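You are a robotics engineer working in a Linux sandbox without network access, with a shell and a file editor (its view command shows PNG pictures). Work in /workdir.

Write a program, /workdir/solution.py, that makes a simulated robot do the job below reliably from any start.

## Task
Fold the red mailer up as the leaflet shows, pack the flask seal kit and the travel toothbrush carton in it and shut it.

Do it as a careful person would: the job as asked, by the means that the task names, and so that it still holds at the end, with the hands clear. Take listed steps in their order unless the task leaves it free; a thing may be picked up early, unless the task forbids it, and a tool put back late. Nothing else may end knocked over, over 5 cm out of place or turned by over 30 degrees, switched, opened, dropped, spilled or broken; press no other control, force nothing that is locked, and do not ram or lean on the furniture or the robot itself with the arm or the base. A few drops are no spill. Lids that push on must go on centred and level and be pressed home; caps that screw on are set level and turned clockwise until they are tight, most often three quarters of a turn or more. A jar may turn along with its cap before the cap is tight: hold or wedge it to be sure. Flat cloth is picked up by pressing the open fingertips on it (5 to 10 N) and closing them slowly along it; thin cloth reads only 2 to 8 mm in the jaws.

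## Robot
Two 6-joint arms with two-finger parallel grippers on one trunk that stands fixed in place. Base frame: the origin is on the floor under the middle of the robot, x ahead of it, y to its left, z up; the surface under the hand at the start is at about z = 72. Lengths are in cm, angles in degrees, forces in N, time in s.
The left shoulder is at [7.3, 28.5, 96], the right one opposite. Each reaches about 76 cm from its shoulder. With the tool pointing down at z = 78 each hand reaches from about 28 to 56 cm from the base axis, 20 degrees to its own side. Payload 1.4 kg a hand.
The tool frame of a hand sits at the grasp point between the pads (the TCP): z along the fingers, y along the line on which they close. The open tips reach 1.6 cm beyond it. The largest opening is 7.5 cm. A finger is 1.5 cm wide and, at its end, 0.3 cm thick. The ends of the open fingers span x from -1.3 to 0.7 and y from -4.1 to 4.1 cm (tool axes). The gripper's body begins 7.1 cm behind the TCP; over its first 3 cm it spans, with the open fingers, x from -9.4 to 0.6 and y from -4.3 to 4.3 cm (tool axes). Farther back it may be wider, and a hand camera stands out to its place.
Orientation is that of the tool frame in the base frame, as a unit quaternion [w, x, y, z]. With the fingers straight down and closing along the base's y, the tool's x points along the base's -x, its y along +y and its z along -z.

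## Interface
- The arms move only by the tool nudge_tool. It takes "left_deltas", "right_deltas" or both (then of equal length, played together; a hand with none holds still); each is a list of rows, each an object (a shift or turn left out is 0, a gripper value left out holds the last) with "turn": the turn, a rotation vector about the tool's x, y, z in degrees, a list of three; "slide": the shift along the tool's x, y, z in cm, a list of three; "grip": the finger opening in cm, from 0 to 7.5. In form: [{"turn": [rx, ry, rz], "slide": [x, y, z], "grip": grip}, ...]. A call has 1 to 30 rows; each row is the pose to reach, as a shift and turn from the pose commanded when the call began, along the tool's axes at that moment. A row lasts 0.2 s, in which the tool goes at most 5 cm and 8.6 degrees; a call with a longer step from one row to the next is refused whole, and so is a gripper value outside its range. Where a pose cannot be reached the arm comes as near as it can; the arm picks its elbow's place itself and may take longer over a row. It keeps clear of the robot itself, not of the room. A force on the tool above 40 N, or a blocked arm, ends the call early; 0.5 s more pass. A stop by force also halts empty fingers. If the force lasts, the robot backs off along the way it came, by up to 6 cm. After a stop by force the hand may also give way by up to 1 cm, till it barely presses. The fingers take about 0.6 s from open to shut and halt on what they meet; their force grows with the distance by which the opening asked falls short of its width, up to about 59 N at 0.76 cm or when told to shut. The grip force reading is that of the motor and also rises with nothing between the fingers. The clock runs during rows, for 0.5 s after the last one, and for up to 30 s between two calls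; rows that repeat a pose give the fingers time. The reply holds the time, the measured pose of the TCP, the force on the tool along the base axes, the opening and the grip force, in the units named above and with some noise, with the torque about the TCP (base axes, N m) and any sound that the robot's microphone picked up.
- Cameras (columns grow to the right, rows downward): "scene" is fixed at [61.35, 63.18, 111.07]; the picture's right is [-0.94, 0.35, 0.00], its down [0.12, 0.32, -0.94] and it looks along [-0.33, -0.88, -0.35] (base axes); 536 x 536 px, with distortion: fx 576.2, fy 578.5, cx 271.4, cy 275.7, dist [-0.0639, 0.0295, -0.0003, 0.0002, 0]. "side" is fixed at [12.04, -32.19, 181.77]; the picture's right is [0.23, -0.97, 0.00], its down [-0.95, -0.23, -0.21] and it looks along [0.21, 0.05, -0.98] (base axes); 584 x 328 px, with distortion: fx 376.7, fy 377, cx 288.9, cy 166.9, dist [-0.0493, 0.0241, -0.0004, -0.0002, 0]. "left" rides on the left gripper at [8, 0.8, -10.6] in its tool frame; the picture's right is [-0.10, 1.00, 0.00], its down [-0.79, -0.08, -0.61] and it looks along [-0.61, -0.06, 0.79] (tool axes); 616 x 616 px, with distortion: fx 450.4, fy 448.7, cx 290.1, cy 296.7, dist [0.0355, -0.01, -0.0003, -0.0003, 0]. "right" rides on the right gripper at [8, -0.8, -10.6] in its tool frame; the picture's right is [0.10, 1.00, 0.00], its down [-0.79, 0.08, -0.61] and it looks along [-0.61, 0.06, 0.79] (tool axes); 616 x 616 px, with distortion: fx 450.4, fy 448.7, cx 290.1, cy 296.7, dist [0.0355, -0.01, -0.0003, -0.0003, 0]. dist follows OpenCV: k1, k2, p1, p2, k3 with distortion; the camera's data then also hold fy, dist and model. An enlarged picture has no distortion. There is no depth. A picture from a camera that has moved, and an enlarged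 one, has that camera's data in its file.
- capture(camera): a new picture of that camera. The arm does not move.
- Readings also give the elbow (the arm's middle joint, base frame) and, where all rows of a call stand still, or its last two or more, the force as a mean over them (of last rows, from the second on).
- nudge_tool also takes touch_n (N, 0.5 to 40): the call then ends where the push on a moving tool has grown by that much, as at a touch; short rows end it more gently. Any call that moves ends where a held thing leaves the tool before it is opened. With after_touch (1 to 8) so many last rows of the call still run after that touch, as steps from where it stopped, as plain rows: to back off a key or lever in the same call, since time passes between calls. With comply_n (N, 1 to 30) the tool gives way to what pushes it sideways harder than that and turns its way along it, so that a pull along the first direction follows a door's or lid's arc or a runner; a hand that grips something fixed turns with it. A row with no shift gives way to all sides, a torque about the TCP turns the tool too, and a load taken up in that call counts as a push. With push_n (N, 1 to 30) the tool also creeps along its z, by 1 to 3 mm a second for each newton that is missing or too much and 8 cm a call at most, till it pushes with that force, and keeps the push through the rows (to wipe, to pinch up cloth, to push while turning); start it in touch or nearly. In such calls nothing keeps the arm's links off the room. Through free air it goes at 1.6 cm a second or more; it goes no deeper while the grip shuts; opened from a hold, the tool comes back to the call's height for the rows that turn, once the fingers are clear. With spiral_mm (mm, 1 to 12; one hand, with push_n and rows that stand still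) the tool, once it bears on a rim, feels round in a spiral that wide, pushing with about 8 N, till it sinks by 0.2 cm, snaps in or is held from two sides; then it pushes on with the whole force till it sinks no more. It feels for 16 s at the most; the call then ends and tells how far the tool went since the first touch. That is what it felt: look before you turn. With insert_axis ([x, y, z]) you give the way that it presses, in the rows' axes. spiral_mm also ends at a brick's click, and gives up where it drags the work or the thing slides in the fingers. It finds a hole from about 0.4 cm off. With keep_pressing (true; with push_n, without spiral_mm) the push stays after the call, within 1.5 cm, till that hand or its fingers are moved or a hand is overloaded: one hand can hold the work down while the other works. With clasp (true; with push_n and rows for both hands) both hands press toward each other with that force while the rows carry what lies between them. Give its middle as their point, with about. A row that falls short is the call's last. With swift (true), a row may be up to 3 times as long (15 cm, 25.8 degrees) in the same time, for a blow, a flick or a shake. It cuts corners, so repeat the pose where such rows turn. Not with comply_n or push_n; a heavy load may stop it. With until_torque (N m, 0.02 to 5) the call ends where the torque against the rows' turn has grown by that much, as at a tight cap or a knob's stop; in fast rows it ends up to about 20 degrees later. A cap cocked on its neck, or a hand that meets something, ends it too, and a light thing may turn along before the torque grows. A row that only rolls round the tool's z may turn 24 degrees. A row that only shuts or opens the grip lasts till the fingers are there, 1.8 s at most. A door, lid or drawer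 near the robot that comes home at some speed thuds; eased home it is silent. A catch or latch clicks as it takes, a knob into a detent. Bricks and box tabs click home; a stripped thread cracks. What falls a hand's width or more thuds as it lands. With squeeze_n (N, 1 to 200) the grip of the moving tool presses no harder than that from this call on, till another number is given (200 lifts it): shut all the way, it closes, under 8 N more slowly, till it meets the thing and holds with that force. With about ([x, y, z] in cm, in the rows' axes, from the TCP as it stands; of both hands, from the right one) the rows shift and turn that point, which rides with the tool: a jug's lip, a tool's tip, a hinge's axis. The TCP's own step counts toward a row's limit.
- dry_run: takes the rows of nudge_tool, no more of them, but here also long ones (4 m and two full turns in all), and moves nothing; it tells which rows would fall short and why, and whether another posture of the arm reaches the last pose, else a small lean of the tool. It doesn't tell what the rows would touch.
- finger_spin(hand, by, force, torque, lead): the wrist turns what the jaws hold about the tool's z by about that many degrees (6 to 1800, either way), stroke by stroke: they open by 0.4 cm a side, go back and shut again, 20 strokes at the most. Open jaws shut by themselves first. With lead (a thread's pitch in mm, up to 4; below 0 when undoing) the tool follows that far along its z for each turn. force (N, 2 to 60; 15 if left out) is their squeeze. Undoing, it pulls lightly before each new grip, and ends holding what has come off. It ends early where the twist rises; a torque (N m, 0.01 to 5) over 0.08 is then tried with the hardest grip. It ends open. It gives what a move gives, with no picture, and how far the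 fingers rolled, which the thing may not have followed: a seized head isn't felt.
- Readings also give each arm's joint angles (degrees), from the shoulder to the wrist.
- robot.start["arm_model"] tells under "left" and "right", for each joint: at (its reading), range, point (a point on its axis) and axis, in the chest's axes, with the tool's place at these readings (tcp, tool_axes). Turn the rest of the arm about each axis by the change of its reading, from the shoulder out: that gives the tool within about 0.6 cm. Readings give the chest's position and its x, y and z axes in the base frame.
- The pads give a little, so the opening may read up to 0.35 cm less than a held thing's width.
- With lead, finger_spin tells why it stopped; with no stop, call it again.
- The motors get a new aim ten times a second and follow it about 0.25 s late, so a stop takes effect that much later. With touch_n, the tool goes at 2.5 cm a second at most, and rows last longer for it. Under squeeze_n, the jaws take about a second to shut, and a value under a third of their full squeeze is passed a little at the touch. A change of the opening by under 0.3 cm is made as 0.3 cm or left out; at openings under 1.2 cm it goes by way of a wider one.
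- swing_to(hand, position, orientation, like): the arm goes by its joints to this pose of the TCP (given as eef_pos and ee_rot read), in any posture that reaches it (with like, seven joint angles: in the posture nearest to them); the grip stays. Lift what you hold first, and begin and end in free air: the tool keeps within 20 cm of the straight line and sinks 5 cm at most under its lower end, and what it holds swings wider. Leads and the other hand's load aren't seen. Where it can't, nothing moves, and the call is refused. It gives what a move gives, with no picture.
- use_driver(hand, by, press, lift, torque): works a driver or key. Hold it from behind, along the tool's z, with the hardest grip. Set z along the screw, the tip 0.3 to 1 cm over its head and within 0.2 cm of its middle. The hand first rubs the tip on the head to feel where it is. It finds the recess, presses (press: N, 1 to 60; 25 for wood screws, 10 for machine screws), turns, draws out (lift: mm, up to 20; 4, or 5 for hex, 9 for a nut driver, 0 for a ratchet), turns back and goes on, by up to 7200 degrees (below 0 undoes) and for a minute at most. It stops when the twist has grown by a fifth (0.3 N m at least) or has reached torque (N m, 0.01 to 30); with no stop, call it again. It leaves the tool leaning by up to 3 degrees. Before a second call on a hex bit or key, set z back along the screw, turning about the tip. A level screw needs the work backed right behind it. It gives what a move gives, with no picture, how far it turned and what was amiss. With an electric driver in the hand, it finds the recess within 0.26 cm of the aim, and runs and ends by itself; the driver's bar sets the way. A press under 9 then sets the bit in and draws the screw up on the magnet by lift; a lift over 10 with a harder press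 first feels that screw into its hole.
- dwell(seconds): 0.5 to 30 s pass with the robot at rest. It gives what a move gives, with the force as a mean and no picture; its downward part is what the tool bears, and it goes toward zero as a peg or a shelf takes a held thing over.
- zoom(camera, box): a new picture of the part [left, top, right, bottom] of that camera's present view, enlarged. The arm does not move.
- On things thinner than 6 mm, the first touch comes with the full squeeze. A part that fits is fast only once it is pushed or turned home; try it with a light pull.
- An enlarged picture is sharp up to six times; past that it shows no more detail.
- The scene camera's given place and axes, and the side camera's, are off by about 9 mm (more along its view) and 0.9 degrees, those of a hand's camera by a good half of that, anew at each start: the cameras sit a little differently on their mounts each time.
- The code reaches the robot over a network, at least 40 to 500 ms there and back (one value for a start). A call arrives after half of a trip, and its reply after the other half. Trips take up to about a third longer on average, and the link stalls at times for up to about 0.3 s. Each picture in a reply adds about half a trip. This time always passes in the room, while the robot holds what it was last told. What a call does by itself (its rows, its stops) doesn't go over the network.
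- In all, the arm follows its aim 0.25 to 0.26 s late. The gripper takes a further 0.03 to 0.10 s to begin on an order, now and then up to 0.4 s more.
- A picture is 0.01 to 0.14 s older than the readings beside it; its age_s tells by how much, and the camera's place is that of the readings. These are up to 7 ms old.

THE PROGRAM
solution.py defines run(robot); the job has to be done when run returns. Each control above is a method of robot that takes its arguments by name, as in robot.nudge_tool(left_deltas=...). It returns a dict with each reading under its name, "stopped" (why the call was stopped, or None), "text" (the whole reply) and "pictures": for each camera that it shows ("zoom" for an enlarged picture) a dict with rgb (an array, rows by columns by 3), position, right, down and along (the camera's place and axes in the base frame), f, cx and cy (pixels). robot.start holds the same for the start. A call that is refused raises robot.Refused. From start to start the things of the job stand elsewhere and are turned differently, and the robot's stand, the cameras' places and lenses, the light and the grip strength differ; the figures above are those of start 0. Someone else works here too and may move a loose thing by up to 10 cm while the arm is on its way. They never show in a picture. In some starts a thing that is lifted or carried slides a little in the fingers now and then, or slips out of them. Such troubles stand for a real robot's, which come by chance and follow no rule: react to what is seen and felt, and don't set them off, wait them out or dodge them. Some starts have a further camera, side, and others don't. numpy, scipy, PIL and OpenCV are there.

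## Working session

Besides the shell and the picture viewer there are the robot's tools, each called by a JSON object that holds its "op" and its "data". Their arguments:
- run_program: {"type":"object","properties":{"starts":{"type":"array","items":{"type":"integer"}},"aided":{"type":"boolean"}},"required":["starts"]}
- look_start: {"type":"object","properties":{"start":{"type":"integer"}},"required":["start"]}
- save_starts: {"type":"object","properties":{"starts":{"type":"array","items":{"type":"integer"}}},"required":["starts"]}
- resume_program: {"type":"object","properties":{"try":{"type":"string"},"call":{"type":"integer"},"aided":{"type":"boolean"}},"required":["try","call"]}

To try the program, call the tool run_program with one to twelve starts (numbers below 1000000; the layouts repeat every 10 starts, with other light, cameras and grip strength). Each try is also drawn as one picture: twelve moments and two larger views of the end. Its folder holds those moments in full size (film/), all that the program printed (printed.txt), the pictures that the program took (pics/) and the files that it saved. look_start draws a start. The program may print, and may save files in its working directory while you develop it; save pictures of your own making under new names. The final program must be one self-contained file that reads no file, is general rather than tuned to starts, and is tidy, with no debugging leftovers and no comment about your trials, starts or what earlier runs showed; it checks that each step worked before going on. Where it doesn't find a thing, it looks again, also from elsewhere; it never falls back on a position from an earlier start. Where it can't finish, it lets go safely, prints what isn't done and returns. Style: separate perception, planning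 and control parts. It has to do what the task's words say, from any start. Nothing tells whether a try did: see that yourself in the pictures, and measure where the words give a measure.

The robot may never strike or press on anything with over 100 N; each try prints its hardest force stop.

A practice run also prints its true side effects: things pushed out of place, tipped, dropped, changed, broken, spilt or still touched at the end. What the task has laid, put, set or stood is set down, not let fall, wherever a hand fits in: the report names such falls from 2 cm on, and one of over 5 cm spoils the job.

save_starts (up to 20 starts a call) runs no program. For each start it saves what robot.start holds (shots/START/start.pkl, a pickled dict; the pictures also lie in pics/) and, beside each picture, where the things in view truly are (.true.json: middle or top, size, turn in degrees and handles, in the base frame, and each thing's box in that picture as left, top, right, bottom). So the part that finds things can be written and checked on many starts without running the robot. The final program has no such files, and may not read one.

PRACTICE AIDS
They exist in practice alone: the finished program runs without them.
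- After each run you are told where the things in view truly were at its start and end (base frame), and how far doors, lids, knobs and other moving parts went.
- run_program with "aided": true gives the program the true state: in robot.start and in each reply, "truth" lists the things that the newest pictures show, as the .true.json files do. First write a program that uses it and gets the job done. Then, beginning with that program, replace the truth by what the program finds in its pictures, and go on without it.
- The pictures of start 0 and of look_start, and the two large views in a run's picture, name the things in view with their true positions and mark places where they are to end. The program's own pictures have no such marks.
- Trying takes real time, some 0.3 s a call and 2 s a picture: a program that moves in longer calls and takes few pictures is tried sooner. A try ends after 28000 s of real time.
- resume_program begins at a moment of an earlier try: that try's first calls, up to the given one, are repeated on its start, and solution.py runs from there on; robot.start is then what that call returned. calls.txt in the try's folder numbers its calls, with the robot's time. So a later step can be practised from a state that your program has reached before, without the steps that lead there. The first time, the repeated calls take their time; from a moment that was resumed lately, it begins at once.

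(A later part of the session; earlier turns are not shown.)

```bash
cd /workdir; cat src/h_look.py src/i_skills.py
```

```text
class Lookout:
    """Takes the hands' cameras to where they can see, and keeps the room up to date."""

    SEARCH_SPOTS = [(x, y) for y in (22, -22, 42, -44, 0) for x in (36, 53)]

    def __init__(self, rig):
        self.rig, self.room = rig, rig.room
        self.fixed = [name for name in ('side', 'scene') if name in rig.robot.start['pictures']]

    def view(self, arm, target, distance, source):
        goal = plan_view(self.room, arm, self.rig.other(arm), np.asarray(target, float), distance, source)
        self.rig.go(arm, goal, FULL_OPEN, hold=2)
        return self.rig.picture(arm.name)

    def view_spot(self, x, y, distance):
        """A picture of a spot on the table from above, by the nearer hand."""
        arm = self.rig.left if y > 0 else self.rig.right
        back = arm.kin.point[0, :2] - (x, y)
        if abs(y) < 20:
            self.rig.park(self.rig.other(arm))
        return self.view(arm, (x, y, TABLE_Z), distance, (*(back / 110), 1))

    def find_blank(self, pictures):
        for spots in ([], [(42, 12), (42, -12)], self.SEARCH_SPOTS):
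            pictures = pictures + [self.view_spot(x, y, 40) for x, y in spots]
            box, score = search_mailer(Mailer(43, 0, 0), pictures, (18, 30, 175), (3, 3, 10))
            if score > 0.6:
                self.room.mailer, _ = search_mailer(box, pictures, (3, 3, 8), (1, 1, 2))
                return
        raise Trouble('the blank is nowhere to be seen')

    def survey(self):
        """Find the things roughly, then use the flat blank to learn how far the arms' readings are off."""
        rig, room = self.rig, self.room
        pictures = [Picture(data, rig.arms, name) for name, data in rig.robot.start['pictures'].items()]
        for article in (KIT, CARTON):
            for _, item in self._candidates(article, pictures)[:1]:
                room.items[article] = item
        self.find_blank(pictures)
        for seed in range(3):
            pictures = []
            for arm in rig.arms:
                rig.park(rig.other(arm))
                for T in plan_sightings(room, arm, rig.other(arm), 11, seed):
                    rig.go(arm, T, FULL_OPEN, hold=2)
                    pictures.append(rig.picture(arm.name))
            if self._calibrate(pictures):
                room.table_x = min(room.table_x, max(apply(room.mailer.pose, OUTLINE)[:, 0].min() + 2, 25.0))
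                return
            for arm in rig.arms:
                arm.recalibrate(Errors(arm.kin))
                rig.park(arm)
            self.find_blank([rig.picture(name) for name in self.fixed + ['left', 'right']])
        raise Trouble('the cameras do not agree about the blank')

    def _calibrate(self, pictures):
        """Fit the arms' errors to the pictures, each round starting from the last; tells whether they agree."""
        arms = self.rig.arms
        for rough in (True, False, False):
            sightings = list(filter(None, (sight_blank(picture, self.room.mailer, rough) for picture in pictures)))
            if len(sightings) < 4:
                return False
            errors, self.room.mailer, misses = calibrate(arms, sightings, self.room.mailer)
            for arm in arms:
                arm.recalibrate(errors[arm])
        return all(sum(s.arm is arm and miss < 3 for s, miss in zip(sightings, misses)) >= 9 for arm in arms)

    @staticmethod
    def _candidates(article, pictures):
        return sorted((found for p in pictures for found in search_item(article, p)), key=lambda found: -found[0])

    def item(self, article):
        """Look closely at where an article lies on the table; search for it if it is no longer there."""
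        def leads():
            if article in self.room.items:
                yield self.room.items[article].pose[:2, 3]
            for _, item in self._candidates(article, [self.rig.picture(name) for name in self.fixed])[:3]:
                yield item.pose[:2, 3]
            yield from self.SEARCH_SPOTS

        for spot in leads():
            for _ in range(3):
                found = self._candidates(article, [self.view_spot(*spot, 27)])
                if not found:
                    break
                score, item = found[0]
                if score > 0.7 and np.linalg.norm(item.pose[:2, 3] - spot) < 5:
                    self.room.items[article] = item
                    return item
                spot = item.pose[:2, 3]
        raise Trouble('the %s is nowhere to be seen on the table' % article.name)

    def still_there(self, arm, article):
        """Whether the article shows under the hand that hovers over it, and nowhere beside that place."""
        picture, item = self.rig.picture(arm.name), self.room.items[article]
        expected = grown(picture.paint([outline_of(item, picture)]), 0.7 * picture.scale(item.pose[:3, 3]))
        hue = opened(picture.hues[article.hue], 2)
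        return (hue & expected).sum() > 0.93 * hue.sum() + 300

    def follow(self, pictures, doubts):
        """Bring the mailer up to date, if the pictures make sense of it."""
        box, verdict = track_mailer(self.room.mailer, pictures, doubts)
        if verdict.sound:
            self.room.mailer = box
        return verdict.sound

    def _mailer_view(self, arm, back=0.15, aside=0.6):
        return self.view(arm, apply(self.room.mailer.pose, (0, 2, 2)), 37, (-back, arm.side * aside, 0.8))

    def mailer(self, **doubts):
        """Look at the mailer with both hands, which must be free."""
        for source in ((0.15, 0.6), (0.55, 0.45)):
            if self.follow([self._mailer_view(arm, *source) for arm in self.rig.arms], doubts):
                return self.room.mailer
        raise Trouble('the mailer does not look as it should')

    def held_mailer(self, arm, **doubts):
        """Look at the mailer with one hand while the other holds it."""
        if not self.follow([self._mailer_view(arm)], doubts):
            raise Trouble('the mailer has not stayed under the hand that holds it')
        return self.room.mailer


def hold_down(rig, arm, flank, posture, place, rise=0.0):
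    """Press the mailer to the table with the shut fingers, at a place that may have risen off it."""
    T = flank.rest(posture, place)
    arm.point = TIP
    rig.park(rig.other(arm))
    rig.go(arm, shifted(T, (rise + 2.5) * UP), 0.0)
    lead = rig.settle(arm, shifted(T, (rise + 0.6) * UP), 0.15, 2)
    if rise:
        rig.move(arm, Step(shifted(T, lead + rise * UP), None, -5 * UP), hold=1)
    rig.move(arm, Step(shifted(T, lead), None, -22 * UP), hold=1)


def let_go(rig, arm, way=0.5):
    """Stop pressing, lift the fingers, and draw them back."""
    up = shifted(arm.aim, 2 * UP)
    rig.move(arm, Step(arm.aim, None, (0, 0, 0)), up, shifted(up, -way * up[:3, 2]))


def grip_card(rig, arm, T, squeeze):
    """Take a panel by its faces."""
    arm.point = TIP
    rig.go(arm, shifted(T, -4.5 * T[:3, 2]), 3.8)
    rig.settle(arm, T, 0.2, 1)
    rig.move(arm, Step(arm.aim, 0.0), hold=4, squeeze_n=squeeze)
    if not 0.08 < arm.opening < 0.8:
        raise Trouble('the fingers have missed the card')


def release_card(rig, arm):
    rig.move(arm, Step(arm.aim, None, (0, 0, 0)), hold=1)
    rig.move(arm, Step(arm.aim, 3.5), hold=2, squeeze_n=200)
    rig.move(arm, shifted(arm.aim, -5 * arm.aim[:3, 2]))


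def back_off(rig):
    """Let go of whatever the hands touch, and draw them out along their fingers."""
    for arm in rig.arms:
        arm.load = NO_LOAD
        if rig.room.clearance(arm, arm.pose, arm.opening) < 2:
            grip = arm.opening + 1.5 if arm.opening > 0.08 else None
            for step in (Step(arm.pose, grip, (0, 0, 0)), shifted(arm.pose, 1.5 * UP - 6 * arm.pose[:3, 2])):
                try:
                    rig.move(arm, step, hold=2, speed=6, squeeze_n=200)
                except Trouble:
                    continue


def pry(rig, arm, crease, lever, top):
    """Push on an edge that lies flat, toward a crease, and lift it by friction so that the crease takes a set."""
    opening, force = 2.5, 10.0
    arm.point = crease.pad(opening)

    def at(angle, radius):
        return crease.rest(9, radius * cosd(angle), radius * sind(angle), opening)

    rig.go(arm, shifted(at(0, lever + 1.8), 2.5 * UP), opening)
    lead = rig.settle(arm, shifted(at(0, lever + 1.6), 0.6 * UP), 0.15, 2)
    rig.move(arm, Step(shifted(at(0, lever + 1.5), lead), None, -2 * UP),
             Step(at(0, lever), None, -force * crease.out - 2 * UP), hold=2, speed=4)
    rig.move(arm, *[Step(at(a, lever), None, 1.5 * crease.radial(a + 90) - force * crease.radial(a))
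                    for a in np.linspace(0, top, 16)[1:]], speed=4.5, hold=1)
    reached, _ = crease.polar(apply(arm.pose, arm.point))
    rig.move(arm, Step(at(reached, lever + 2.2), None, (0, 0, 0)), speed=5)


def scoop(rig, arm, crease, lever, height):
    """Slide the shut fingers under a panel's raised edge."""
    arm.point = TIP
    rig.go(arm, crease.rest(50, lever + 2.2, 2), 0.0)
    lead = rig.settle(arm, crease.rest(50, lever + 1, 0.5), 0.2, 1)
    rig.move(arm, *[shifted(crease.rest(50, r, height), lead) for r in (lever, lever - 1.5)], speed=5, hold=1)


def sweep(rig, arm, crease, radius, leans, start, end, force=4.5):
    """Lead a wall from behind, from one angle to another."""
    angles = np.linspace(start, end, int(abs(end - start) / 11) + 2)
    rig.move(arm, *[Step(crease.behind(np.interp(a, (45, 110, 150), leans), a, radius), None,
                         force * crease.radial(a + 90)) for a in angles],
             speed=6 if force else 8, hold=2 if force else 0)


def spring_back(rig, arm, crease, radius, leans, top):
    """Let a wall that was bent well past its place come back, and leave it."""
    sweep(rig, arm, crease, radius, leans, top - 10, 0.5 * top, 0)
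    rig.move(arm, shifted(arm.aim, 3 * crease.out + UP))


def crease_wall(rig, arm, crease, radius, leans, start):
    """Bend a wall over as far as it goes and keep it there, so that it comes back to about upright."""
    sweep(rig, arm, crease, radius, leans, start, 135)
    sweep(rig, arm, crease, radius, leans, 135, 148, 13)
    rig.wait(25)
    spring_back(rig, arm, crease, radius, leans, 148)


def fold_in(rig, arm, flank, at, start, top, force):
    """Bend an ear or a wing from outside; `at(angle, force, off)` gives the fingertip's step."""
    arm.point = TIP
    T = at(start, 0, 1.1).pose
    rig.go(arm, shifted(T, flank.vector(3.2, 0, 0.8)), 0.0)
    rig.settle(arm, T, 0.2, 1)
    rig.move(arm, *[at(a, force, 0) for a in np.linspace(start, top, 14)], speed=6, hold=2)
    rig.wait(8)
    rig.move(arm, *[at(a, 0, 0) for a in np.linspace(top, 62, 6)[1:]], speed=8)
    rig.move(arm, shifted(arm.aim, flank.vector(3, 0, 1)))
```

```bash
cd /workdir; cat src/a_geom.py src/b_robot.py src/c_box.py
```

```text
import itertools
import math
import re
from collections import namedtuple
from functools import partial

import cv2
import numpy as np
from scipy.optimize import least_squares
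from scipy.spatial.transform import Rotation

TABLE_Z = 72.0
UP = np.array([0.0, 0.0, 1.0])


class Trouble(Exception):
    """A step that could not be done."""


# ===========================================================================
# Geometry (cm and degrees; poses are 4 x 4 matrices, single or stacked)
# ===========================================================================

def sind(deg):
    return np.sin(np.radians(deg))


def cosd(deg):
    return np.cos(np.radians(deg))


def bearing(x, y):
    return np.degrees(np.arctan2(y, x))


def wrap(deg):
    return (deg + 180.0) % 360.0 - 180.0


def unit(v):
    v = np.asarray(v, float)
    return v / np.linalg.norm(v, axis=-1, keepdims=True)


def rot(axis, deg):
    x, y, z = unit(axis)
    K = np.array([[0, -z, y], [z, 0, -x], [-y, x, 0]])
    a = np.radians(np.asarray(deg, float))[..., None, None]
    return np.eye(3) + np.sin(a) * K + (1 - np.cos(a)) * (K @ K)


def rotvec(R):
    return Rotation.from_matrix(R).as_rotvec(degrees=True)


def from_rotvec(v):
    return Rotation.from_rotvec(np.array(v, float), degrees=True).as_matrix()


def pose(R=np.eye(3), p=(0, 0, 0)):
    R, p = np.asarray(R, float), np.asarray(p, float)
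    T = np.zeros(np.broadcast_shapes(R.shape[:-2], p.shape[:-1]) + (4, 4))
    T[..., :3, :3], T[..., :3, 3], T[..., 3, 3] = R, p, 1
    return T


def inv(T):
    R = T[..., :3, :3].swapaxes(-1, -2)
    return pose(R, -(R @ T[..., :3, 3:])[..., 0])


def apply(T, P):
    P = np.asarray(P, float)
    if P.ndim == 1:
        return T[..., :3, :3] @ P + T[..., :3, 3]
    return P @ T[..., :3, :3].swapaxes(-1, -2) + T[..., None, :3, 3]


def turn_about(point, axis, deg):
    R = rot(axis, deg)
    point = np.asarray(point, float)
    return pose(R, point - R @ point)


def shifted(T, d):
    return pose(T[..., :3, :3], T[..., :3, 3] + np.asarray(d, float))


def on_table(x, y, yaw):
    return pose(rot(UP, yaw), (x, y, TABLE_Z))


def blend(A, B, s, point=(0, 0, 0)):
    """The pose part of the way from A to B, with the given point of it moving in a straight line."""
    R = A[:3, :3] @ from_rotvec(s * rotvec(A[:3, :3].T @ B[:3, :3]))
    return pose(R, (1 - s) * apply(A, point) + s * apply(B, point) - R @ np.asarray(point, float))


def gap(A, B):
    """Distance and angle between two poses."""
    return (float(np.linalg.norm(A[:3, 3] - B[:3, 3])),
            float(np.linalg.norm(rotvec(A[:3, :3].T @ B[:3, :3]))))


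def nearest_rotation(M):
    u, _, vt = np.linalg.svd(np.asarray(M, float))
    return u @ vt


def hand(lean_x, lean_y, camera):
    """Tool axes: fingers down with the camera toward a bearing, then the wrist leant toward +x and +y."""
    return from_rotvec((-lean_y, lean_x, 0)) @ rot(UP, camera) @ np.diag([1.0, -1.0, -1.0])


def placed(R, point, target):
    """The pose with axes R that has its own `point` at `target`."""
    return pose(R, np.asarray(target, float) - R @ np.asarray(point, float))


# ===========================================================================
# The robot: kinematics, the errors of its readings, and its bulk
# ===========================================================================

TIP = np.array([-0.2, 0.0, 1.6])
FULL_OPEN = 7.5
JOINT_STIFFNESS = np.array([80.0, 80.0, 80.0, 13.0, 12.0, 13.0])
JOINT_STICTION = np.array([0.17, 0.42, 0.28, 0.25, 0.28, 0.22])


class Kinematics:
    """One arm: shoulder yaw, three pitches, wrist yaw and roll, from the robot's own description."""

    def __init__(self, model, chest):
        keep = [0, 1, 3, 4, 5, 6]
        self.at = np.array(model['at'], float)[keep]
        self.range = np.array(model['range'], float)[keep]
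        self.point = np.array(model['point'], float)[keep] + chest
        self.axis = unit(np.array(model['axis'], float)[keep])
        self.tool = pose(nearest_rotation(np.transpose(model['tool_axes'])), np.add(model['tcp'], chest))
        T, p, axes = self.chain([0, 0, 90, 0, 90, 0])
        centre = np.array([p[4, 0], p[0, 1], p[5, 2]])
        self.sense = np.sign(axes[0, 2])
        self.wrist = apply(inv(T), centre) * (1, 0, 1)
        self.shoulder = (p[1, 0] - p[0, 0], p[1, 2])
        self.links = (p[2, 2] - p[1, 2], np.linalg.norm(p[3] - p[2]), centre[0] - p[3, 0])
        self.crook = bearing(p[3, 0] - p[2, 0], p[3, 2] - p[2, 2])

    def chain(self, q):
        """Tool pose, and each joint's point and axis, at the joint angles q."""
        q = np.asarray(q, float)
        T = pose(p=np.zeros(q.shape[:-1] + (3,)))
        points, axes = [], []
        for i in range(6):
            points.append(apply(T, self.point[i]))
            axes.append(T[..., :3, :3] @ self.axis[i])
            T = T @ turn_about(self.point[i], self.axis[i], q[..., i] - self.at[i])
        return T @ self.tool, np.stack(points, -2), np.stack(axes, -2)

    def solve(self, T):
        """Joint angles for a tool pose; beyond the arm's length the elbow comes out of its range."""
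        upper, fore, last = self.links
        d = apply(T, self.wrist) - self.point[0]
        yaw = bearing(d[..., 0], d[..., 1])
        R = rot(UP, -yaw) @ T[..., :3, :3]
        x, z = R[..., 0], R[..., 2]
        pitch = bearing(z[..., 0], -z[..., 2])
        out = np.hypot(d[..., 0], d[..., 1]) - self.shoulder[0] - last * cosd(pitch)
        up = d[..., 2] + self.point[0, 2] - self.shoulder[1] + last * sind(pitch)
        c = (out ** 2 + up ** 2 - upper ** 2 - fore ** 2) / (2 * upper * fore)
        bend = np.degrees(np.arccos(np.clip(c, -1, 1)))
        shoulder = 90 - bearing(out, up) - bearing(upper + fore * cosd(bend), fore * sind(bend))
        elbow = bend + self.crook - 100 * np.maximum(c - 1, 0)
        x0 = np.stack([-sind(pitch), 0 * pitch, -cosd(pitch)], -1)
        roll = bearing((x * x0).sum(-1), (x * np.cross(z, x0)).sum(-1))
        swing = np.degrees(np.arcsin(np.clip(-z[..., 1], -1, 1)))
        return np.stack([self.sense * yaw, shoulder, elbow, wrap(pitch - shoulder - elbow + 90),
                         90 + self.sense * swing, self.sense * roll], -1)

    def margin(self, q):
        """Degrees left to the nearest end of a joint; a nearly straight elbow counts as one."""
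        low = np.maximum(self.range[:, 0], (-180, -180, self.crook + 12, -180, 12, -180))
        high = np.minimum(self.range[:, 1], (180, 180, 180, 180, 168, 180))
        return np.minimum(q - low, high - q).min(-1)

    def gravity(self, q):
        """Rough torque of the arm's own weight on each joint (N m)."""
        T, points, axes = self.chain(q)
        torque = np.zeros(np.shape(q))
        for mass, centre, joint in ((1.5, points[..., 1:3, :].mean(-2), 1), (1.0, points[..., 2:4, :].mean(-2), 2),
                                    (0.4, points[..., 4, :], 3), (1.0, apply(T, (-4.3, 0, -10)), 5)):
            moment = (np.cross(centre[..., None, :] - points, -0.0981 * mass * UP) * axes).sum(-1)
            torque[..., :joint + 1] += moment[..., :joint + 1]
        return torque


class Errors:
    """How an arm truly lies against its readings: joint offsets, sag, its base and its camera's mount."""

    SPREAD = np.array([1.0, 1.0, 1.0, 3.5, 2.0, 2.0] + [0.35, 0.35, 0.7] + [0.5] * 3
                      + [0.01, 0.1, 0.1, 0.3, 0.3, 0.3] + [0.8] * 3 + [1.5, 0.4, 0.4])

    def __init__(self, kin, values=None):
        self.kin = kin
        self.values = np.zeros(24) if values is None else np.asarray(values, float)
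        v = self.values
        self.offset, self.sag = v[:6], v[12:18]
        self.mount = pose(from_rotvec(v[9:12]), v[6:9])
        R = from_rotvec(v[18:21])
        self.base = pose(R, v[21:24] + kin.point[0] - R @ kin.point[0])

    def true_joints(self, q):
        return q + self.offset + self.sag * self.kin.gravity(q)

    def true_pose(self, q):
        return self.base @ self.kin.chain(self.true_joints(q))[0]

    def readings(self, T):
        """The joint readings at which the tool truly has the pose T."""
        q = self.kin.solve(inv(self.base) @ T)
        return q - self.offset - self.sag * self.kin.gravity(q - self.offset)


def _finger_balls():
    """Balls [x, y, z, radius] that fill a finger whose pad lies in the plane y = 0."""
    balls = []
    for z, back, thick in ((1.38, -0.9, 0.3), (0.9, -1.3, 0.4), (0.3, -1.8, 0.55), (-0.4, -2.3, 0.75),
                           (-1.3, -3.0, 1.05), (-2.4, -4.0, 1.5), (-3.7, -5.7, 2.1), (-5.6, -9.4, 2.7)):
        r = max(thick / 2, 0.2)
        count = max(2, math.ceil((0.55 - back - 2 * r) / (1.8 * r)) + 1)
        balls += [(x, thick / 2, z, r) for x in np.linspace(back + r, 0.55 - r, count)]
    return np.array(balls)


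def _palm_balls():
    balls = [(x, y, -8.5, 1.5) for x in (-8.0, -5.6, -3.2, -0.8) for y in (-2.9, -1.0, 1.0, 2.9)]
    balls += [(-4.3, 0, z, 3.1) for z in (-11.5, -14.0, -16.5, -19.0)]
    balls += [(x, 0.15 * x, -11.5, 1.0) for x in (0.0, 1.6, 3.2, 4.8, 6.4)]
    return np.array(balls + [(8.6, 1.3, -11.2, 1.9)])


FINGER_BALLS, PALM_BALLS = _finger_balls(), _palm_balls()
FINGERS = 2 * len(FINGER_BALLS)
NO_LOAD = np.tile((-4.3, 0.0, -12.0), (5, 1))
ARM_RADII = [4.2, 4.5, 5.5, 5.2, 4.6, 4.2, 4.0, 3.8, 3.8, 3.2, 3.2, 3.0]
BALL_RADII = np.r_[FINGER_BALLS[:, 3], FINGER_BALLS[:, 3], PALM_BALLS[:, 3], [1.5] * len(NO_LOAD), ARM_RADII]
BALL_DEPTH = np.r_[FINGER_BALLS[:, 2], FINGER_BALLS[:, 2], np.full(len(BALL_RADII) - FINGERS, -10.0)]


def finger_centres(opening):
    finger = FINGER_BALLS[:, :3] + np.multiply.outer(opening, (0, 0.5, 0))[..., None, :]
    return np.concatenate([finger, finger * (1, -1, 1)], -2)


def resting(R, opening, point, target):
    """The pose with axes R that has `point` over the target and its lowest fingertip at the target's height."""
    T = placed(R, point, target)
    lowest = (apply(T, finger_centres(opening))[:, 2] - BALL_RADII[:FINGERS]).min()
    return shifted(T, (target[2] - lowest) * UP)


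def camera_pose(picture):
    return pose(nearest_rotation(np.column_stack([picture[axis] for axis in ('right', 'down', 'along')])),
                picture['position'])


class Arm:
    """What is known of one arm: where it is, and what it was last told."""

    def __init__(self, name, start):
        self.name = name
        self.side = 1 if name == 'left' else -1
        self.kin = Kinematics(start['arm_model'][name], np.array(start['chest position'], float))
        self.errors = Errors(self.kin)
        self.load = NO_LOAD
        self.read(start)
        self.forget_aim()
        self.mount = inv(self.raw) @ camera_pose(start['pictures'][name])

    def read(self, reply):
        w, x, y, z = reply[self.name + '_ee_rot']
        self.raw = pose(Rotation.from_quat((x, y, z, w)).as_matrix(), reply[self.name + '_eef_pos'])
        self.q = self.kin.solve(self.raw)
        self.pose = self.errors.true_pose(self.q)
        self.force = np.array(reply.get(self.name + '_mean force', reply[self.name + '_wrist_force']))
        self.opening = reply[self.name + '_grip_width']
        self.squeeze = reply[self.name + '_finger_force']

    def forget_aim(self):
        self.sent, self.aim = self.raw, self.pose
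        self.push, self.point, self.grip = np.zeros(3), TIP, self.opening
        self.wanted, self.lead = self.q, np.zeros(6)

    def recalibrate(self, errors):
        self.errors = errors
        self.pose, self.aim = errors.true_pose(self.q), errors.true_pose(self.wanted)

    def miss(self):
        """How far the working point is from where it should be."""
        return np.linalg.norm(apply(self.aim, self.point) - apply(self.pose, self.point))

    def camera(self, T):
        return T @ self.mount @ self.errors.mount

    def margin(self, T):
        return self.kin.margin(self.errors.readings(T))

    def order(self, T, push):
        """The next pose to ask for, so that the soft, sticky arm gets to the true pose T and exerts `push`."""
        q = self.errors.readings(T)
        self.lead = np.clip(self.lead + 2.5 * (q - self.wanted), -JOINT_STICTION, JOINT_STICTION)
        self.wanted = q
        _, points, axes = self.kin.chain(q + self.errors.offset)
        torque = np.cross(axes, apply(T, self.point) - points) @ push / 100
        q = q + self.lead + np.degrees(torque / JOINT_STIFFNESS)
        return self.kin.chain(np.clip(q, self.kin.range[:, 0] + 1, self.kin.range[:, 1] - 1))[0]

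    def balls(self, T, opening):
        """Centres of the balls that fill the fingers, hand, load and arm (radii: BALL_RADII)."""
        _, points, _ = self.kin.chain(self.kin.solve(T))
        shoulder, elbow, pitch = (points[..., joint, :] for joint in (1, 2, 3))
        centre = apply(T, self.kin.wrist)
        out = unit(points[..., 4, :] - centre)
        arm = [shoulder + s * (elbow - shoulder) for s in (0.6, 0.8)]
        arm += [elbow + s * (pitch - elbow) for s in np.linspace(0, 1, 7)]
        arm += [centre + 5 * out, centre + 8 * out, (pitch + centre + 7 * out) / 2]
        fingers = apply(T, finger_centres(np.broadcast_to(opening, T.shape[:-2])))
        palm = apply(T, np.concatenate([PALM_BALLS[:, :3] * (1, self.side, 1), self.load]))
        return np.concatenate([fingers, palm, np.stack(arm, -2)], -2)


# ===========================================================================
# The mailer: u runs to its right, v to its back, w up; origin under the base's middle
# ===========================================================================

CARD = 0.26


def _mirror(points):
    return [(-u, v) for u, v in reversed(points)]


def _panels():
    """name: (parent, point on the crease, crease axis, outline on the flat blank); the base can tip on its rear crease."""
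    notch = [(1.08 * math.cos(a), -11.45 + 1.08 * math.sin(a)) for a in np.linspace(math.pi, 0, 7)]
    corner = [(6.07 + 2.2 * math.cos(a), 25.0 + 2.2 * math.sin(a)) for a in np.linspace(0, math.pi / 2, 5)]
    panels = {
        'base': (None, (0, 5.15), (-1, 0), [(-9.84, -5.15), (9.84, -5.15), (9.84, 5.15), (-9.84, 5.15)]),
        'front': ('base', (0, -5.15), (-1, 0),
                  [(-9.55, -11.45)] + notch + [(9.55, -11.45), (9.55, -5.15), (-9.55, -5.15)]),
        'back': ('base', (0, 5.15), (1, 0), [(-9.55, 5.15), (9.55, 5.15), (9.55, 11.5), (-9.55, 11.5)]),
        'lid': ('back', (0, 11.5), (1, 0), [(-8.75, 11.5), (8.75, 11.5), (8.75, 21.35), (-8.75, 21.35)]),
        'flap': ('lid', (0, 21.3), (1, 0), [(-8.27, 21.3), (8.27, 21.3)] + corner + _mirror(corner)),
    }
    ear = [(9.5, 5.5), (13.8, 5.5), (14.25, 5.95), (14.25, 9.66), (11.8, 11.11), (9.5, 11.28)]
    sided = {
        'front_ear': ('front', 9.5, [(u, -v) for u, v in reversed(ear)]),
        'back_ear': ('back', 9.5, ear),
        'outer': ('base', 9.84, [(9.84, -5.31), (16.17, -5.31), (16.17, 5.31), (9.84, 5.31)]),
        'top': ('outer', 16.13, [(16.13, -4.88), (16.8, -4.86), (16.8, 4.86), (16.13, 4.88)]),
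        'inner': ('top', 16.8, [(16.8, -4.86), (22.97, -4.56), (22.97, 4.56), (16.8, 4.86)]),
        'wing': ('lid', 8.69, [(8.69, 11.8), (9.63, 11.9), (10.47, 12.23), (11.36, 12.79), (12.45, 13.79),
                               (13.24, 14.72), (14.12, 16.05), (14.12, 18.85), (8.69, 20.9)]),
    }
    for side, s in (('R', 1), ('L', -1)):
        for name, (parent, u, outline) in sided.items():
            parent = parent + side if parent in sided else parent
            panels[name + side] = (parent, (s * u, 0), (0, -s), outline if s > 0 else _mirror(outline))
    return panels


PANELS = _panels()
OUTLINE = np.array([(u, v, 0) for panel in PANELS.values() for u, v in panel[3]])


def _carried(crease):
    """The panels that move with a crease."""
    return [crease] + [name for child in PANELS if PANELS[child][0] == crease for name in _carried(child)]


CARRIED = {name: _carried(name) for name in PANELS}


def panel_frames(angles):
    """Each panel's map from the flat blank into the box's frame."""
    frames = {}
    for name, (parent, point, axis, _) in PANELS.items():
        frames[name] = frames.get(parent, np.eye(4)) @ turn_about((*point, CARD / 2), (*axis, 0), angles[name])
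    return frames


def _hull(outline):
    """Outward edge normals and offsets of an outline's convex hull."""
    corners = cv2.convexHull(np.array(outline, np.float32))[:, 0].astype(float)
    normals = unit((np.roll(corners, -1, 0) - corners)[:, ::-1] * (1, -1))
    normals *= np.sign(((corners - corners.mean(0)) * normals).sum(1))[:, None]
    return normals, (normals * corners).sum(1)


HULLS = {name: _hull(panel[3]) for name, panel in PANELS.items()}


class Mailer:
    """Where the mailer lies and how far each crease is bent."""

    def __init__(self, x, y, yaw, angles=None):
        self.x, self.y, self.yaw = float(x), float(y), float(wrap(yaw))
        self.angles = dict(dict.fromkeys(PANELS, 0.0), **(angles or {}))
        self.pose = on_table(x, y, yaw)

    def bent(self, **angles):
        return Mailer(self.x, self.y, self.yaw, dict(self.angles, **angles))

    def at(self, x, y, yaw):
        return Mailer(x, y, yaw, self.angles)

    def frames(self):
        return {name: self.pose @ F for name, F in panel_frames(self.angles).items()}

    def gaps(self, points):
        """Distance of the points from each panel."""
        result = {}
        for name, F in self.frames().items():
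            P = apply(inv(F), points)
            normals, offsets = HULLS[name]
            beside = np.maximum((P[..., :2] @ normals.T - offsets).max(-1), 0)
            result[name] = np.hypot(beside, np.maximum(np.abs(P[..., 2] - CARD / 2) - CARD / 2, 0))
        return result


Article = namedtuple('Article', 'name hue size')
Item = namedtuple('Item', 'pose size')
KIT = Article('flask seal kit', 'green', (7.5, 5.2, 1.8))
CARTON = Article('travel toothbrush carton', 'purple', (12.5, 3.2, 1.8))
```

```bash
cd /workdir; cat src/d_see.py
```

```text
# ===========================================================================
# Perception
# ===========================================================================

def sample(image, pixels):
    """Values of an image at pixels of any shape; zero outside it."""
    flat = np.asarray(pixels, np.float32).reshape(-1, 2)
    padded = np.concatenate([flat, np.zeros((-len(flat) % 1024 + 1024, 2), np.float32)]).reshape(-1, 1024, 2)
    values = cv2.remap(np.asarray(image, np.float32), padded, None, cv2.INTER_LINEAR)
    return values.ravel()[:len(flat)].reshape(np.shape(pixels)[:-1])


def grown(mask, radius):
    return cv2.distanceTransform(np.uint8(~mask), cv2.DIST_L2, 5) <= max(radius, 1)


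def closed(mask, radius):
    return ~grown(~grown(mask, radius), radius)


def opened(mask, radius):
    return ~closed(~mask, radius)


class Picture:
    """A picture, sorted by colour; `pose` maps its camera's axes (right, down, along) into the base frame."""

    def __init__(self, data, arms, camera):
        self.pose = self.given = camera_pose(data)
        self.arm = next((arm for arm in arms if arm.name == camera), None)
        if self.arm:
            self.q = self.arm.kin.solve(self.pose @ inv(self.arm.mount))
            self.locate()
        self.f = np.array([data['f'], data.get('fy', data['f'])], float)
        self.c = np.array([data['cx'], data['cy']], float)
        self.dist = np.zeros(5) if data.get('dist') is None else np.asarray(data['dist'], float)
        self.shape = data['rgb'].shape[:2]
        self.hidden = self._behind(arms)
        self._sort(cv2.GaussianBlur(data['rgb'].astype(np.float32), (0, 0), 0.9))

    def locate(self):
        """Place a hand's camera by what is known of its arm."""
        self.pose = self.given = self.arm.camera(self.arm.errors.true_pose(self.q))

    def _behind(self, arms):
        """Where the robot's own arms stand in the way."""
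        mask = np.zeros(self.shape, np.uint8)
        for arm in arms:
            centres = arm.balls(arm.pose, arm.opening)
            margin = 0.3 if arm is self.arm else 1.5
            for pixel, depth, radius in zip(self.project(centres), self.depth(centres), BALL_RADII):
                if depth > radius + 2 and np.abs(pixel - self.c).max() < 1.1 * self.f[0]:
                    size = (radius + margin) * self.f[0] / depth
                    cv2.circle(mask, tuple(pixel.astype(int).tolist()), int(size), 1, -1)
        return mask > 0

    def _sort(self, rgb):
        level = rgb.min(2)
        plain = (level > 0.62 * rgb.max(2)) & ~self.hidden
        bright = plain & (level >= np.percentile(level[plain], 50)) if plain.any() else ~plain
        r, g, b = np.moveaxis(rgb / np.maximum(np.median(rgb[bright], 0), 60), 2, 0)
        least, most = np.minimum(np.minimum(r, g), b), np.maximum(np.maximum(r, g), b)
        if self.arm:
            black = opened((most < 0.5) & (most < 1.22 * least + 0.03), 4)
            self.hidden |= grown(black & grown(self.hidden, 60), 5)
        self.redness, self.paleness = r - 0.55 * (g + b), (g + b + 0.05) / (2 * r + 0.1)
        self.red = (r > 1.65 * np.maximum(g, b) + 0.02) & ~self.hidden
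        self.solid_red = opened(self.red, 1)
        self.light = (least > 0.5) & (least > 0.65 * most) & ~self.hidden
        self.hues = {'green': (g > 1.2 * r + 0.02) & (b < 1.25 * g) & (b > 1.1 * r) & (g < 0.65) & ~self.hidden,
                     'purple': (b > 1.5 * g + 0.03) & (r > 1.15 * g) & (b > 1.15 * r) & ~self.hidden}

    def depth(self, points):
        return (points - self.pose[:3, 3]) @ self.pose[:3, 2]

    def scale(self, point):
        """Pixels to the centimetre at a point."""
        return self.f[0] / max(np.linalg.norm(point - self.pose[:3, 3]), 10.0)

    def project(self, points):
        Q = (points - self.pose[:3, 3]) @ self.pose[:3, :3]
        x, y = np.moveaxis(Q[..., :2] / np.maximum(Q[..., 2:], 0.5), -1, 0)
        k1, k2, p1, p2, k3 = self.dist
        r2 = np.minimum(x * x + y * y, 1.5)
        radial = 1 + r2 * (k1 + r2 * (k2 + r2 * k3))
        return np.stack([x * radial + 2 * p1 * x * y + p2 * (r2 + 2 * x * x),
                         y * radial + 2 * p2 * x * y + p1 * (r2 + 2 * y * y)], -1) * self.f + self.c

    def on_level(self, pixels, z):
        """Where the rays through the pixels meet a level plane."""
        K = np.array([[self.f[0], 0, self.c[0]], [0, self.f[1], self.c[1]], [0, 0, 1]])
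        xy = cv2.undistortPoints(np.asarray(pixels, float).reshape(-1, 1, 2), K, self.dist).reshape(-1, 2)
        rays = np.column_stack([xy, np.ones(len(xy))]) @ self.pose[:3, :3].T
        return self.pose[:3, 3] + rays * (z - self.pose[2, 3]) / np.minimum(rays[:, 2:], -1e-3)

    def paint(self, polygons):
        mask = np.zeros(self.shape, np.uint8)
        for points in polygons:
            cv2.fillPoly(mask, [np.clip(16 * self.project(points), -1e5, 1e5).astype(np.int32)], 1, shift=4)
        return mask > 0


def best_overlap(points, views, middle, reach, steps):
    """The [x, y, yaw] near `middle` at which a thing's points fall on the most evidence, and their mean evidence.

    `views` pairs pictures with images that are positive where the thing shows and negative where it does not.
    """
    xs, ys, yaws = [m + s * np.arange(-math.ceil(r / s), math.ceil(r / s) + 1) for m, r, s in zip(middle, reach, steps)]
    places = np.array([(x, y, TABLE_Z) for x in xs for y in ys])
    scores = np.array([sum(sample(evidence, picture.project(points @ rot(UP, yaw).T + places[:, None])).mean(1)
                           for picture, evidence in views) for yaw in yaws])
    turn, place = np.unravel_index(scores.argmax(), scores.shape)
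    return (*places[place, :2], yaws[turn]), scores.max()


def _rim(name, step=0.4):
    """Points all round a panel, the outward direction at each, and whether the card ends there."""
    outline, points, outward = np.array(PANELS[name][3]), [], []
    for a, b in zip(outline, np.roll(outline, -1, 0)):
        count = max(1, int(np.linalg.norm(b - a) / step))
        points += [(*(a + (i + 0.5) / count * (b - a)), 0) for i in range(count)]
        outward += [np.cross(unit((*(b - a), 0)), UP) * np.sign(cv2.contourArea(np.float32(outline), True))] * count
    cut = [all(cv2.pointPolygonTest(np.float32(panel[3]), tuple((p + 0.1 * n)[:2]), False) < 0
               for panel in PANELS.values()) for p, n in zip(points, outward)]
    return np.array(points), np.array(outward), np.array(cut)


def _speckle(outline, step=2.0):
    """Points spread evenly over an outline's inside."""
    grid = itertools.product(np.arange(-23, 24, step), np.arange(-10.6, 28, step))
    inside = [(u, v, CARD) for u, v in grid if cv2.pointPolygonTest(np.float32(outline), (u, v), False) > 0]
    return np.reshape(inside, (-1, 3))


RIMS = {name: _rim(name) for name in PANELS}
RIM_PANELS = np.concatenate([[name] * len(RIMS[name][0]) for name in PANELS])
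RIM_IS_CUT = np.concatenate([RIMS[name][2] for name in PANELS])
SPECKLES = {name: _speckle(panel[3]) for name, panel in PANELS.items()}


def facing(box, picture):
    """Each panel's frame, moved to that face of the card which the camera sees."""
    eye = picture.pose[:3, 3]
    return {name: shifted(F, CARD * F[:3, 2] * ((eye - F[:3, 3]) @ F[:3, 2] > CARD / 2))
            for name, F in box.frames().items()}


def silhouette(box, picture):
    return picture.paint([apply(F, np.insert(PANELS[name][3], 2, 0, 1)) for name, F in facing(box, picture).items()])


def search_mailer(box, pictures, reach, steps):
    """The mailer, bent as it is, at the place within reach where it covers the most red."""
    points = np.concatenate([apply(F, SPECKLES[name]) for name, F in panel_frames(box.angles).items()])
    views = [(p, cv2.blur(p.red - 1.0 * p.light, (5, 5))) for p in pictures]
    place, score = best_overlap(points, views, (box.x, box.y, box.yaw), reach, steps)
    return box.at(*place), score


def misfit(box, picture):
    """The areas (cm2) where the mailer should show and does not, and where red shows close beside it."""
    model, scale = silhouette(box, picture), picture.scale(box.pose[:3, 3])
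    _, labels = cv2.connectedComponents(np.uint8(picture.solid_red))
    stray = np.isin(labels, labels[model & (labels > 0)]) & ~model & grown(model, 3 * scale)
    return [opened(wrong, 0.3 * scale).sum() / scale ** 2 for wrong in (model & picture.light, stray)]


def in_view(box, points, eye):
    """Which points of the card no other panel covers."""
    seen = np.ones(len(points), bool)
    for name, F in box.frames().items():
        P, E = apply(inv(F), points) - CARD / 2 * UP, apply(inv(F), eye) - CARD / 2 * UP
        through = P + (P[:, 2] / (P[:, 2] - E[2] + 1e-9))[:, None] * (E - P)
        normals, offsets = HULLS[name]
        seen &= ~((P[:, 2] * np.sign(E[2]) < -0.05) & ((through[:, :2] @ normals.T - offsets).max(1) < 0.2))
    return seen


Edges = namedtuple('Edges', 'points panels distances slopes')


def _probe(picture, frames, lift):
    """The panels' rims, their outward directions, their pixels, and the normals to them in the picture."""
    points = np.concatenate([apply(F, RIMS[name][0] + lift * UP) for name, F in frames.items()])
    outward = np.concatenate([RIMS[name][1] @ F[:3, :3].T for name, F in frames.items()])
    along = np.concatenate([np.cross(RIMS[name][1], UP) @ F[:3, :3].T for name, F in frames.items()])
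    pixels = picture.project(points)
    return points, outward, pixels, unit(picture.project(points + 0.05 * along) - pixels + 1e-9)[:, ::-1] * (1, -1)


def _nearest_peaks(picture, points, pixels, normals, keep, reach, response):
    """Search across the kept points for the nearest peak of a response; NaN where there is none."""
    around = pixels[:, None] + np.array([-4, 0, 4])[:, None] * normals[:, None]
    keep = keep & (picture.depth(points) > 8) & (sample(~picture.hidden, around) > 0.99).all(1)
    points, pixels, normals = points[keep], pixels[keep], normals[keep]
    offsets = np.arange(-reach - 1, reach + 2)

    def read(image, across, along=0):
        return sample(image, pixels[:, None] + (offsets + across)[:, None] * normals[:, None]
                      + along * normals[:, None, ::-1] * (1, -1))

    strength, valid = response(read)
    before, peak, after = strength[:, :-2], strength[:, 1:-1], strength[:, 2:]
    good = (peak >= before) & (peak > after) & valid[:, 1:-1]
    places = offsets[1:-1] + 0.5 * (before - after) / np.minimum(before - 2 * peak + after, -1e-9)
    nearest = np.where(good, np.abs(places), np.inf).argmin(1)
    distances = np.where(good, places, np.nan)[np.arange(len(points)), nearest]
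    slopes = [((picture.project(points + 0.01 * e) - pixels) * normals).sum(1) / 0.01 for e in np.eye(3)]
    return Edges(points, RIM_PANELS[keep], distances, np.transpose(slopes))


def match_edges(box, picture, reach):
    """Points of the mailer's edges, how many pixels from each the edge shows, and how that changes as they move.

    Against the room an edge shows where red ends; against the mailer itself, as the pale line of its cut face.
    """
    def red_ends(read):
        drop = read(picture.redness, -1) - read(picture.redness, 1)
        return drop, ((drop > 0.035) & (read(picture.red, -3) > 0.5) & (read(picture.red, 3) < 0.5)
                      & (read(picture.hidden, 3) < 0.01))

    def pale_line(read):
        middle, left, right = (np.mean([read(picture.paleness, across, along) for along in (-3, -1, 1, 3)], 0)
                               for across in (0, -4, 4))
        return middle, (middle > np.maximum(left, right) + 0.05) & (np.maximum(left, right) < 0.66)

    model, scale, eye = silhouette(box, picture), picture.scale(box.pose[:3, 3]), picture.pose[:3, 3]
    points, _, pixels, normals = _probe(picture, facing(box, picture), 0)
    beside = np.array([2.0, 0.45 * scale + 2])[:, None, None]
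    ahead, behind = (sample(model, pixels + s * beside * normals) > 0.5 for s in (1, -1))
    normals[ahead[0]] *= -1
    bounding = ahead[0] & ~behind.any(0) | behind[0] & ~ahead.any(0)
    outer = _nearest_peaks(picture, points, pixels, normals, bounding, reach, red_ends)
    points, outward, pixels, normals = _probe(picture, box.frames(), CARD / 2)
    showing = (RIM_IS_CUT & ahead.all(0) & behind.all(0) & ((unit(eye - points) * outward).sum(1) > 0.45)
               & (points[:, 2] > TABLE_Z + 1) & in_view(box, points, eye))
    inner = _nearest_peaks(picture, points, pixels, normals, showing, reach, pale_line)
    return Edges(*map(np.concatenate, zip(outer, inner)))


Verdict = namedtuple('Verdict', 'cost share sound')


def judge(box, pictures):
    """How badly the mailer explains the pictures, the share of its edges that show, and if that will do."""
    bare, stray = np.sum([misfit(box, picture) for picture in pictures], 0)
    matched = np.concatenate([np.abs(match_edges(box, picture, 3).distances) < 2.5 for picture in pictures])
    share = matched.sum() / (len(matched) + 10)
    return Verdict(bare + stray + 0.1 * (~matched).sum() - 0.2 * matched.sum(), share, bare < 6 and share > 0.62)


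def fit_mailer(expected, pictures, spreads, shake=(0.06, 0.12), reaches=(24, 16, 10, 6, 4, 3)):
    """Fit the mailer's edges to the pictures.

    `spreads` tells how far its place, its yaw and its creases may be from what is expected, `shake` the same of
    the cameras, which are moved too. Returns the mailer and the covariance of the unknowns, the cameras' last.
    """
    creases = [name for name in spreads if name in PANELS]
    own = 3 + len(creases)
    prior = np.diag(1 / np.square([spreads['place']] * 2 + [spreads['yaw']] + [spreads[name] for name in creases]
                                  + list(np.repeat(shake, 3)) * len(pictures)))
    x, box = np.zeros(len(prior)), expected
    for picture in pictures:
        picture.pose = picture.given
    for reach in reaches:
        frames, rows, distances = box.frames(), [], []
        for i, picture in enumerate(pictures):
            edges = match_edges(box, picture, reach)
            points, panels, d, slopes = (column[np.isfinite(edges.distances)] for column in edges)
            J = np.zeros((len(d), len(x)))
            J[:, :2], J[:, 2] = slopes[:, :2], np.radians(np.cross(points - box.pose[:3, 3], slopes)[:, 2])
            for j, name in enumerate(creases):
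                _, point, axis, _ = PANELS[name]
                levers = np.cross(points - apply(frames[name], (*point, CARD / 2)), slopes)
                J[:, 3 + j] = np.radians(levers @ frames[name][:3, :2] @ axis) * np.isin(panels, CARRIED[name])
            J[:, own + 6 * i:own + 6 * i + 6] = -np.hstack(
                [slopes, np.radians(np.cross(points - picture.pose[:3, 3], slopes))])
            rows.append(J)
            distances.append(d)
        J, distances, step = np.concatenate(rows), np.concatenate(distances), np.zeros(len(x))
        for _ in range(6):
            weights = 0.25 / (max(0.7, reach / 6) ** 2 + (distances - J @ step) ** 2)
            H = J.T @ (J * weights[:, None]) + prior
            step = np.linalg.solve(H, J.T @ (weights * distances) - prior @ x)
        x += step
        box = expected.at(expected.x + x[0], expected.y + x[1], expected.yaw + x[2]).bent(
            **{name: expected.angles[name] + change for name, change in zip(creases, x[3:])})
        for picture, change in zip(pictures, x[own:].reshape(-1, 6)):
            picture.pose = pose(from_rotvec(change[3:]) @ picture.given[:3, :3], picture.given[:3, 3] + change[:3])
    return box, np.linalg.inv(H)


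def variants(box, name):
    """The ways in which a crease may have been left; the three creases of a side wall curl together."""
    if not name.startswith('inner'):
        return [box.bent(**{name: angle}) for angle in range(-18, 121, 6)]
    states = [(90, 180)] + list(itertools.product(range(6, 67, 12), range(0, 121, 30)))
    return [box.bent(**{'outer' + name[-1]: angle, 'top' + name[-1]: curl / 2, name: curl / 2}) for angle, curl in states]


def track_mailer(expected, pictures, doubts):
    """The mailer in the pictures, and the verdict on it; `doubts` are the spreads of creases that may be far off."""
    spreads = dict({name: 2.5 if abs(a) > 12 else 1.0 for name, a in expected.angles.items()}, place=1.5, yaw=4.0)
    spreads.update(dict({'base': 0.3}, **doubts))

    def better(best, start):
        box, _ = fit_mailer(start, pictures, spreads, reaches=(24, 16, 10, 6, 4, 3) if best is None else (10, 6, 4, 3))
        verdict = judge(box, pictures)
        return (box, verdict) if best is None or verdict.cost < best[1].cost - 1.5 else best

    best = better(None, expected)
    if not best[1].sound:
        best = better(best, search_mailer(expected, pictures, (12, 12, 30), (1.0, 1.0, 4))[0])
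    for name in [name for name in doubts if name in PANELS and doubts[name] > 7] * 2:
        box = best[0]
        other = min(variants(box, name), key=lambda other: judge(other, pictures).cost)
        if max(abs(other.angles[crease] - box.angles[crease]) for crease in PANELS) > 5:
            best = better(best, other)
    return best


def search_item(article, picture, level=TABLE_Z):
    """The places in a picture where the article may be lying at that level, each with its fit (up to 1)."""
    length, width, height = article.size
    left, found = opened(picture.hues[article.hue], 1), []
    while left.any() and len(found) < 3:
        _, labels, stats, centroids = cv2.connectedComponentsWithStats(np.uint8(left))
        label = 1 + stats[1:, cv2.CC_STAT_AREA].argmax()
        scale = picture.scale(picture.on_level(centroids[label], level + height)[0])
        patch = left & grown(labels == label, 0.5 * length * scale)
        left = left & ~patch
        spot = picture.on_level(np.argwhere(patch).mean(0)[::-1], level + height)[0]
        if patch.sum() < 2 * scale ** 2 or not (15 < spot[0] < 75 and abs(spot[1]) < 70):
            found.append((0.0, None))
            continue
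        ground = picture.light | picture.red
        body = closed(~ground & ~picture.hidden, 0.5 * scale) & grown(patch, 2.2 * scale)
        views = [(picture, cv2.blur(body - 1.0 * (ground & ~body), (3, 3)))]
        options = []
        for size, doubt in (((length, width, height), 0.0), ((length, height, width), 0.06)):
            points = size * np.array(list(itertools.product(np.linspace(-0.49, 0.49, 21),
                                                            np.linspace(-0.48, 0.48, 11), (0, 1))))
            points += (level - TABLE_Z) * UP
            place, _ = best_overlap(points[::3], views, (*spot[:2], 0), (4, 4, 90), (0.7, 0.7, 12))
            place, score = best_overlap(points, views, place, (0.75, 0.75, 8), (0.15, 0.15, 2))
            item = Item(pose(rot(UP, place[2]), (*place[:2], level + size[2] / 2)), np.array(size))
            covered = (picture.paint([outline_of(item, picture)]) & body).sum() / max(body.sum(), 1)
            options.append((min(score, covered) - doubt, item))
        found.append(max(options, key=lambda option: option[0]))
    return [(score, item) for score, item in found if score > 0.25]


def outline_of(item, picture):
    """Those corners of an item that bound it in a picture."""
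    corners = apply(item.pose, np.array(list(itertools.product((-0.5, 0.5), repeat=3))) * item.size)
    return corners[cv2.convexHull(np.float32(picture.project(corners)), returnPoints=False).ravel()]


Sighting = namedtuple('Sighting', 'arm q camera weight')


def sight_blank(picture, box, rough):
    """Where a hand's camera stood, in the frame of the flat blank that it shows; None if that is not clear."""
    picture.locate()
    if rough:
        box, _ = search_mailer(box, [picture], (10, 10, 12), (1.25, 1.25, 4))
    box, covariance = fit_mailer(box, [picture], {'place': 1e-3, 'yaw': 1e-3}, (2.0, 4.0),
                                 (40, 30) * rough + (22, 16, 10, 6, 4, 3, 3))
    covariance = covariance[3:, 3:]
    if np.diag(covariance)[:3].max() > 0.4 ** 2 or judge(box, [picture]).share < 0.85:
        return None
    turn = np.kron(np.eye(2), box.pose[:3, :3])
    covariance = turn.T @ covariance @ turn + np.diag(np.repeat([0.04, 0.08], 3) ** 2)
    return Sighting(picture.arm, picture.q, inv(box.pose) @ picture.pose, np.linalg.inv(np.linalg.cholesky(covariance)))


def calibrate(arms, sightings, box):
    """The errors of each arm and the blank's place that explain the sightings, and how badly each is explained."""
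    count = len(Errors.SPREAD)

    def unpack(x):
        return ({arm: Errors(arm.kin, x[3 + count * i:3 + count * (i + 1)]) for i, arm in enumerate(arms)},
                box.at(*(x[:3] + (box.x, box.y, box.yaw))))

    def misses(x):
        errors, blank = unpack(x)
        result = []
        for arm in arms:
            own = [s for s in sightings if s.arm is arm]
            if own:
                C = inv(blank.pose) @ errors[arm].true_pose(np.array([s.q for s in own])) @ arm.mount @ errors[arm].mount
                seen = np.array([s.camera for s in own])
                d = np.hstack([C[:, :3, 3] - seen[:, :3, 3], rotvec(C[:, :3, :3] @ inv(seen)[:, :3, :3])])
                result += [s.weight @ row for s, row in zip(own, d)]
        return np.array(result)

    spread = np.r_[20, 20, 40, np.tile(Errors.SPREAD, len(arms))]
    x = least_squares(lambda x: np.r_[misses(x).ravel(), x / spread], np.zeros(len(spread)), x_scale=spread,
                      loss='soft_l1', f_scale=2.5, max_nfev=40).x
    return (*unpack(x), np.sqrt(np.mean(misses(x) ** 2, 1)))
```

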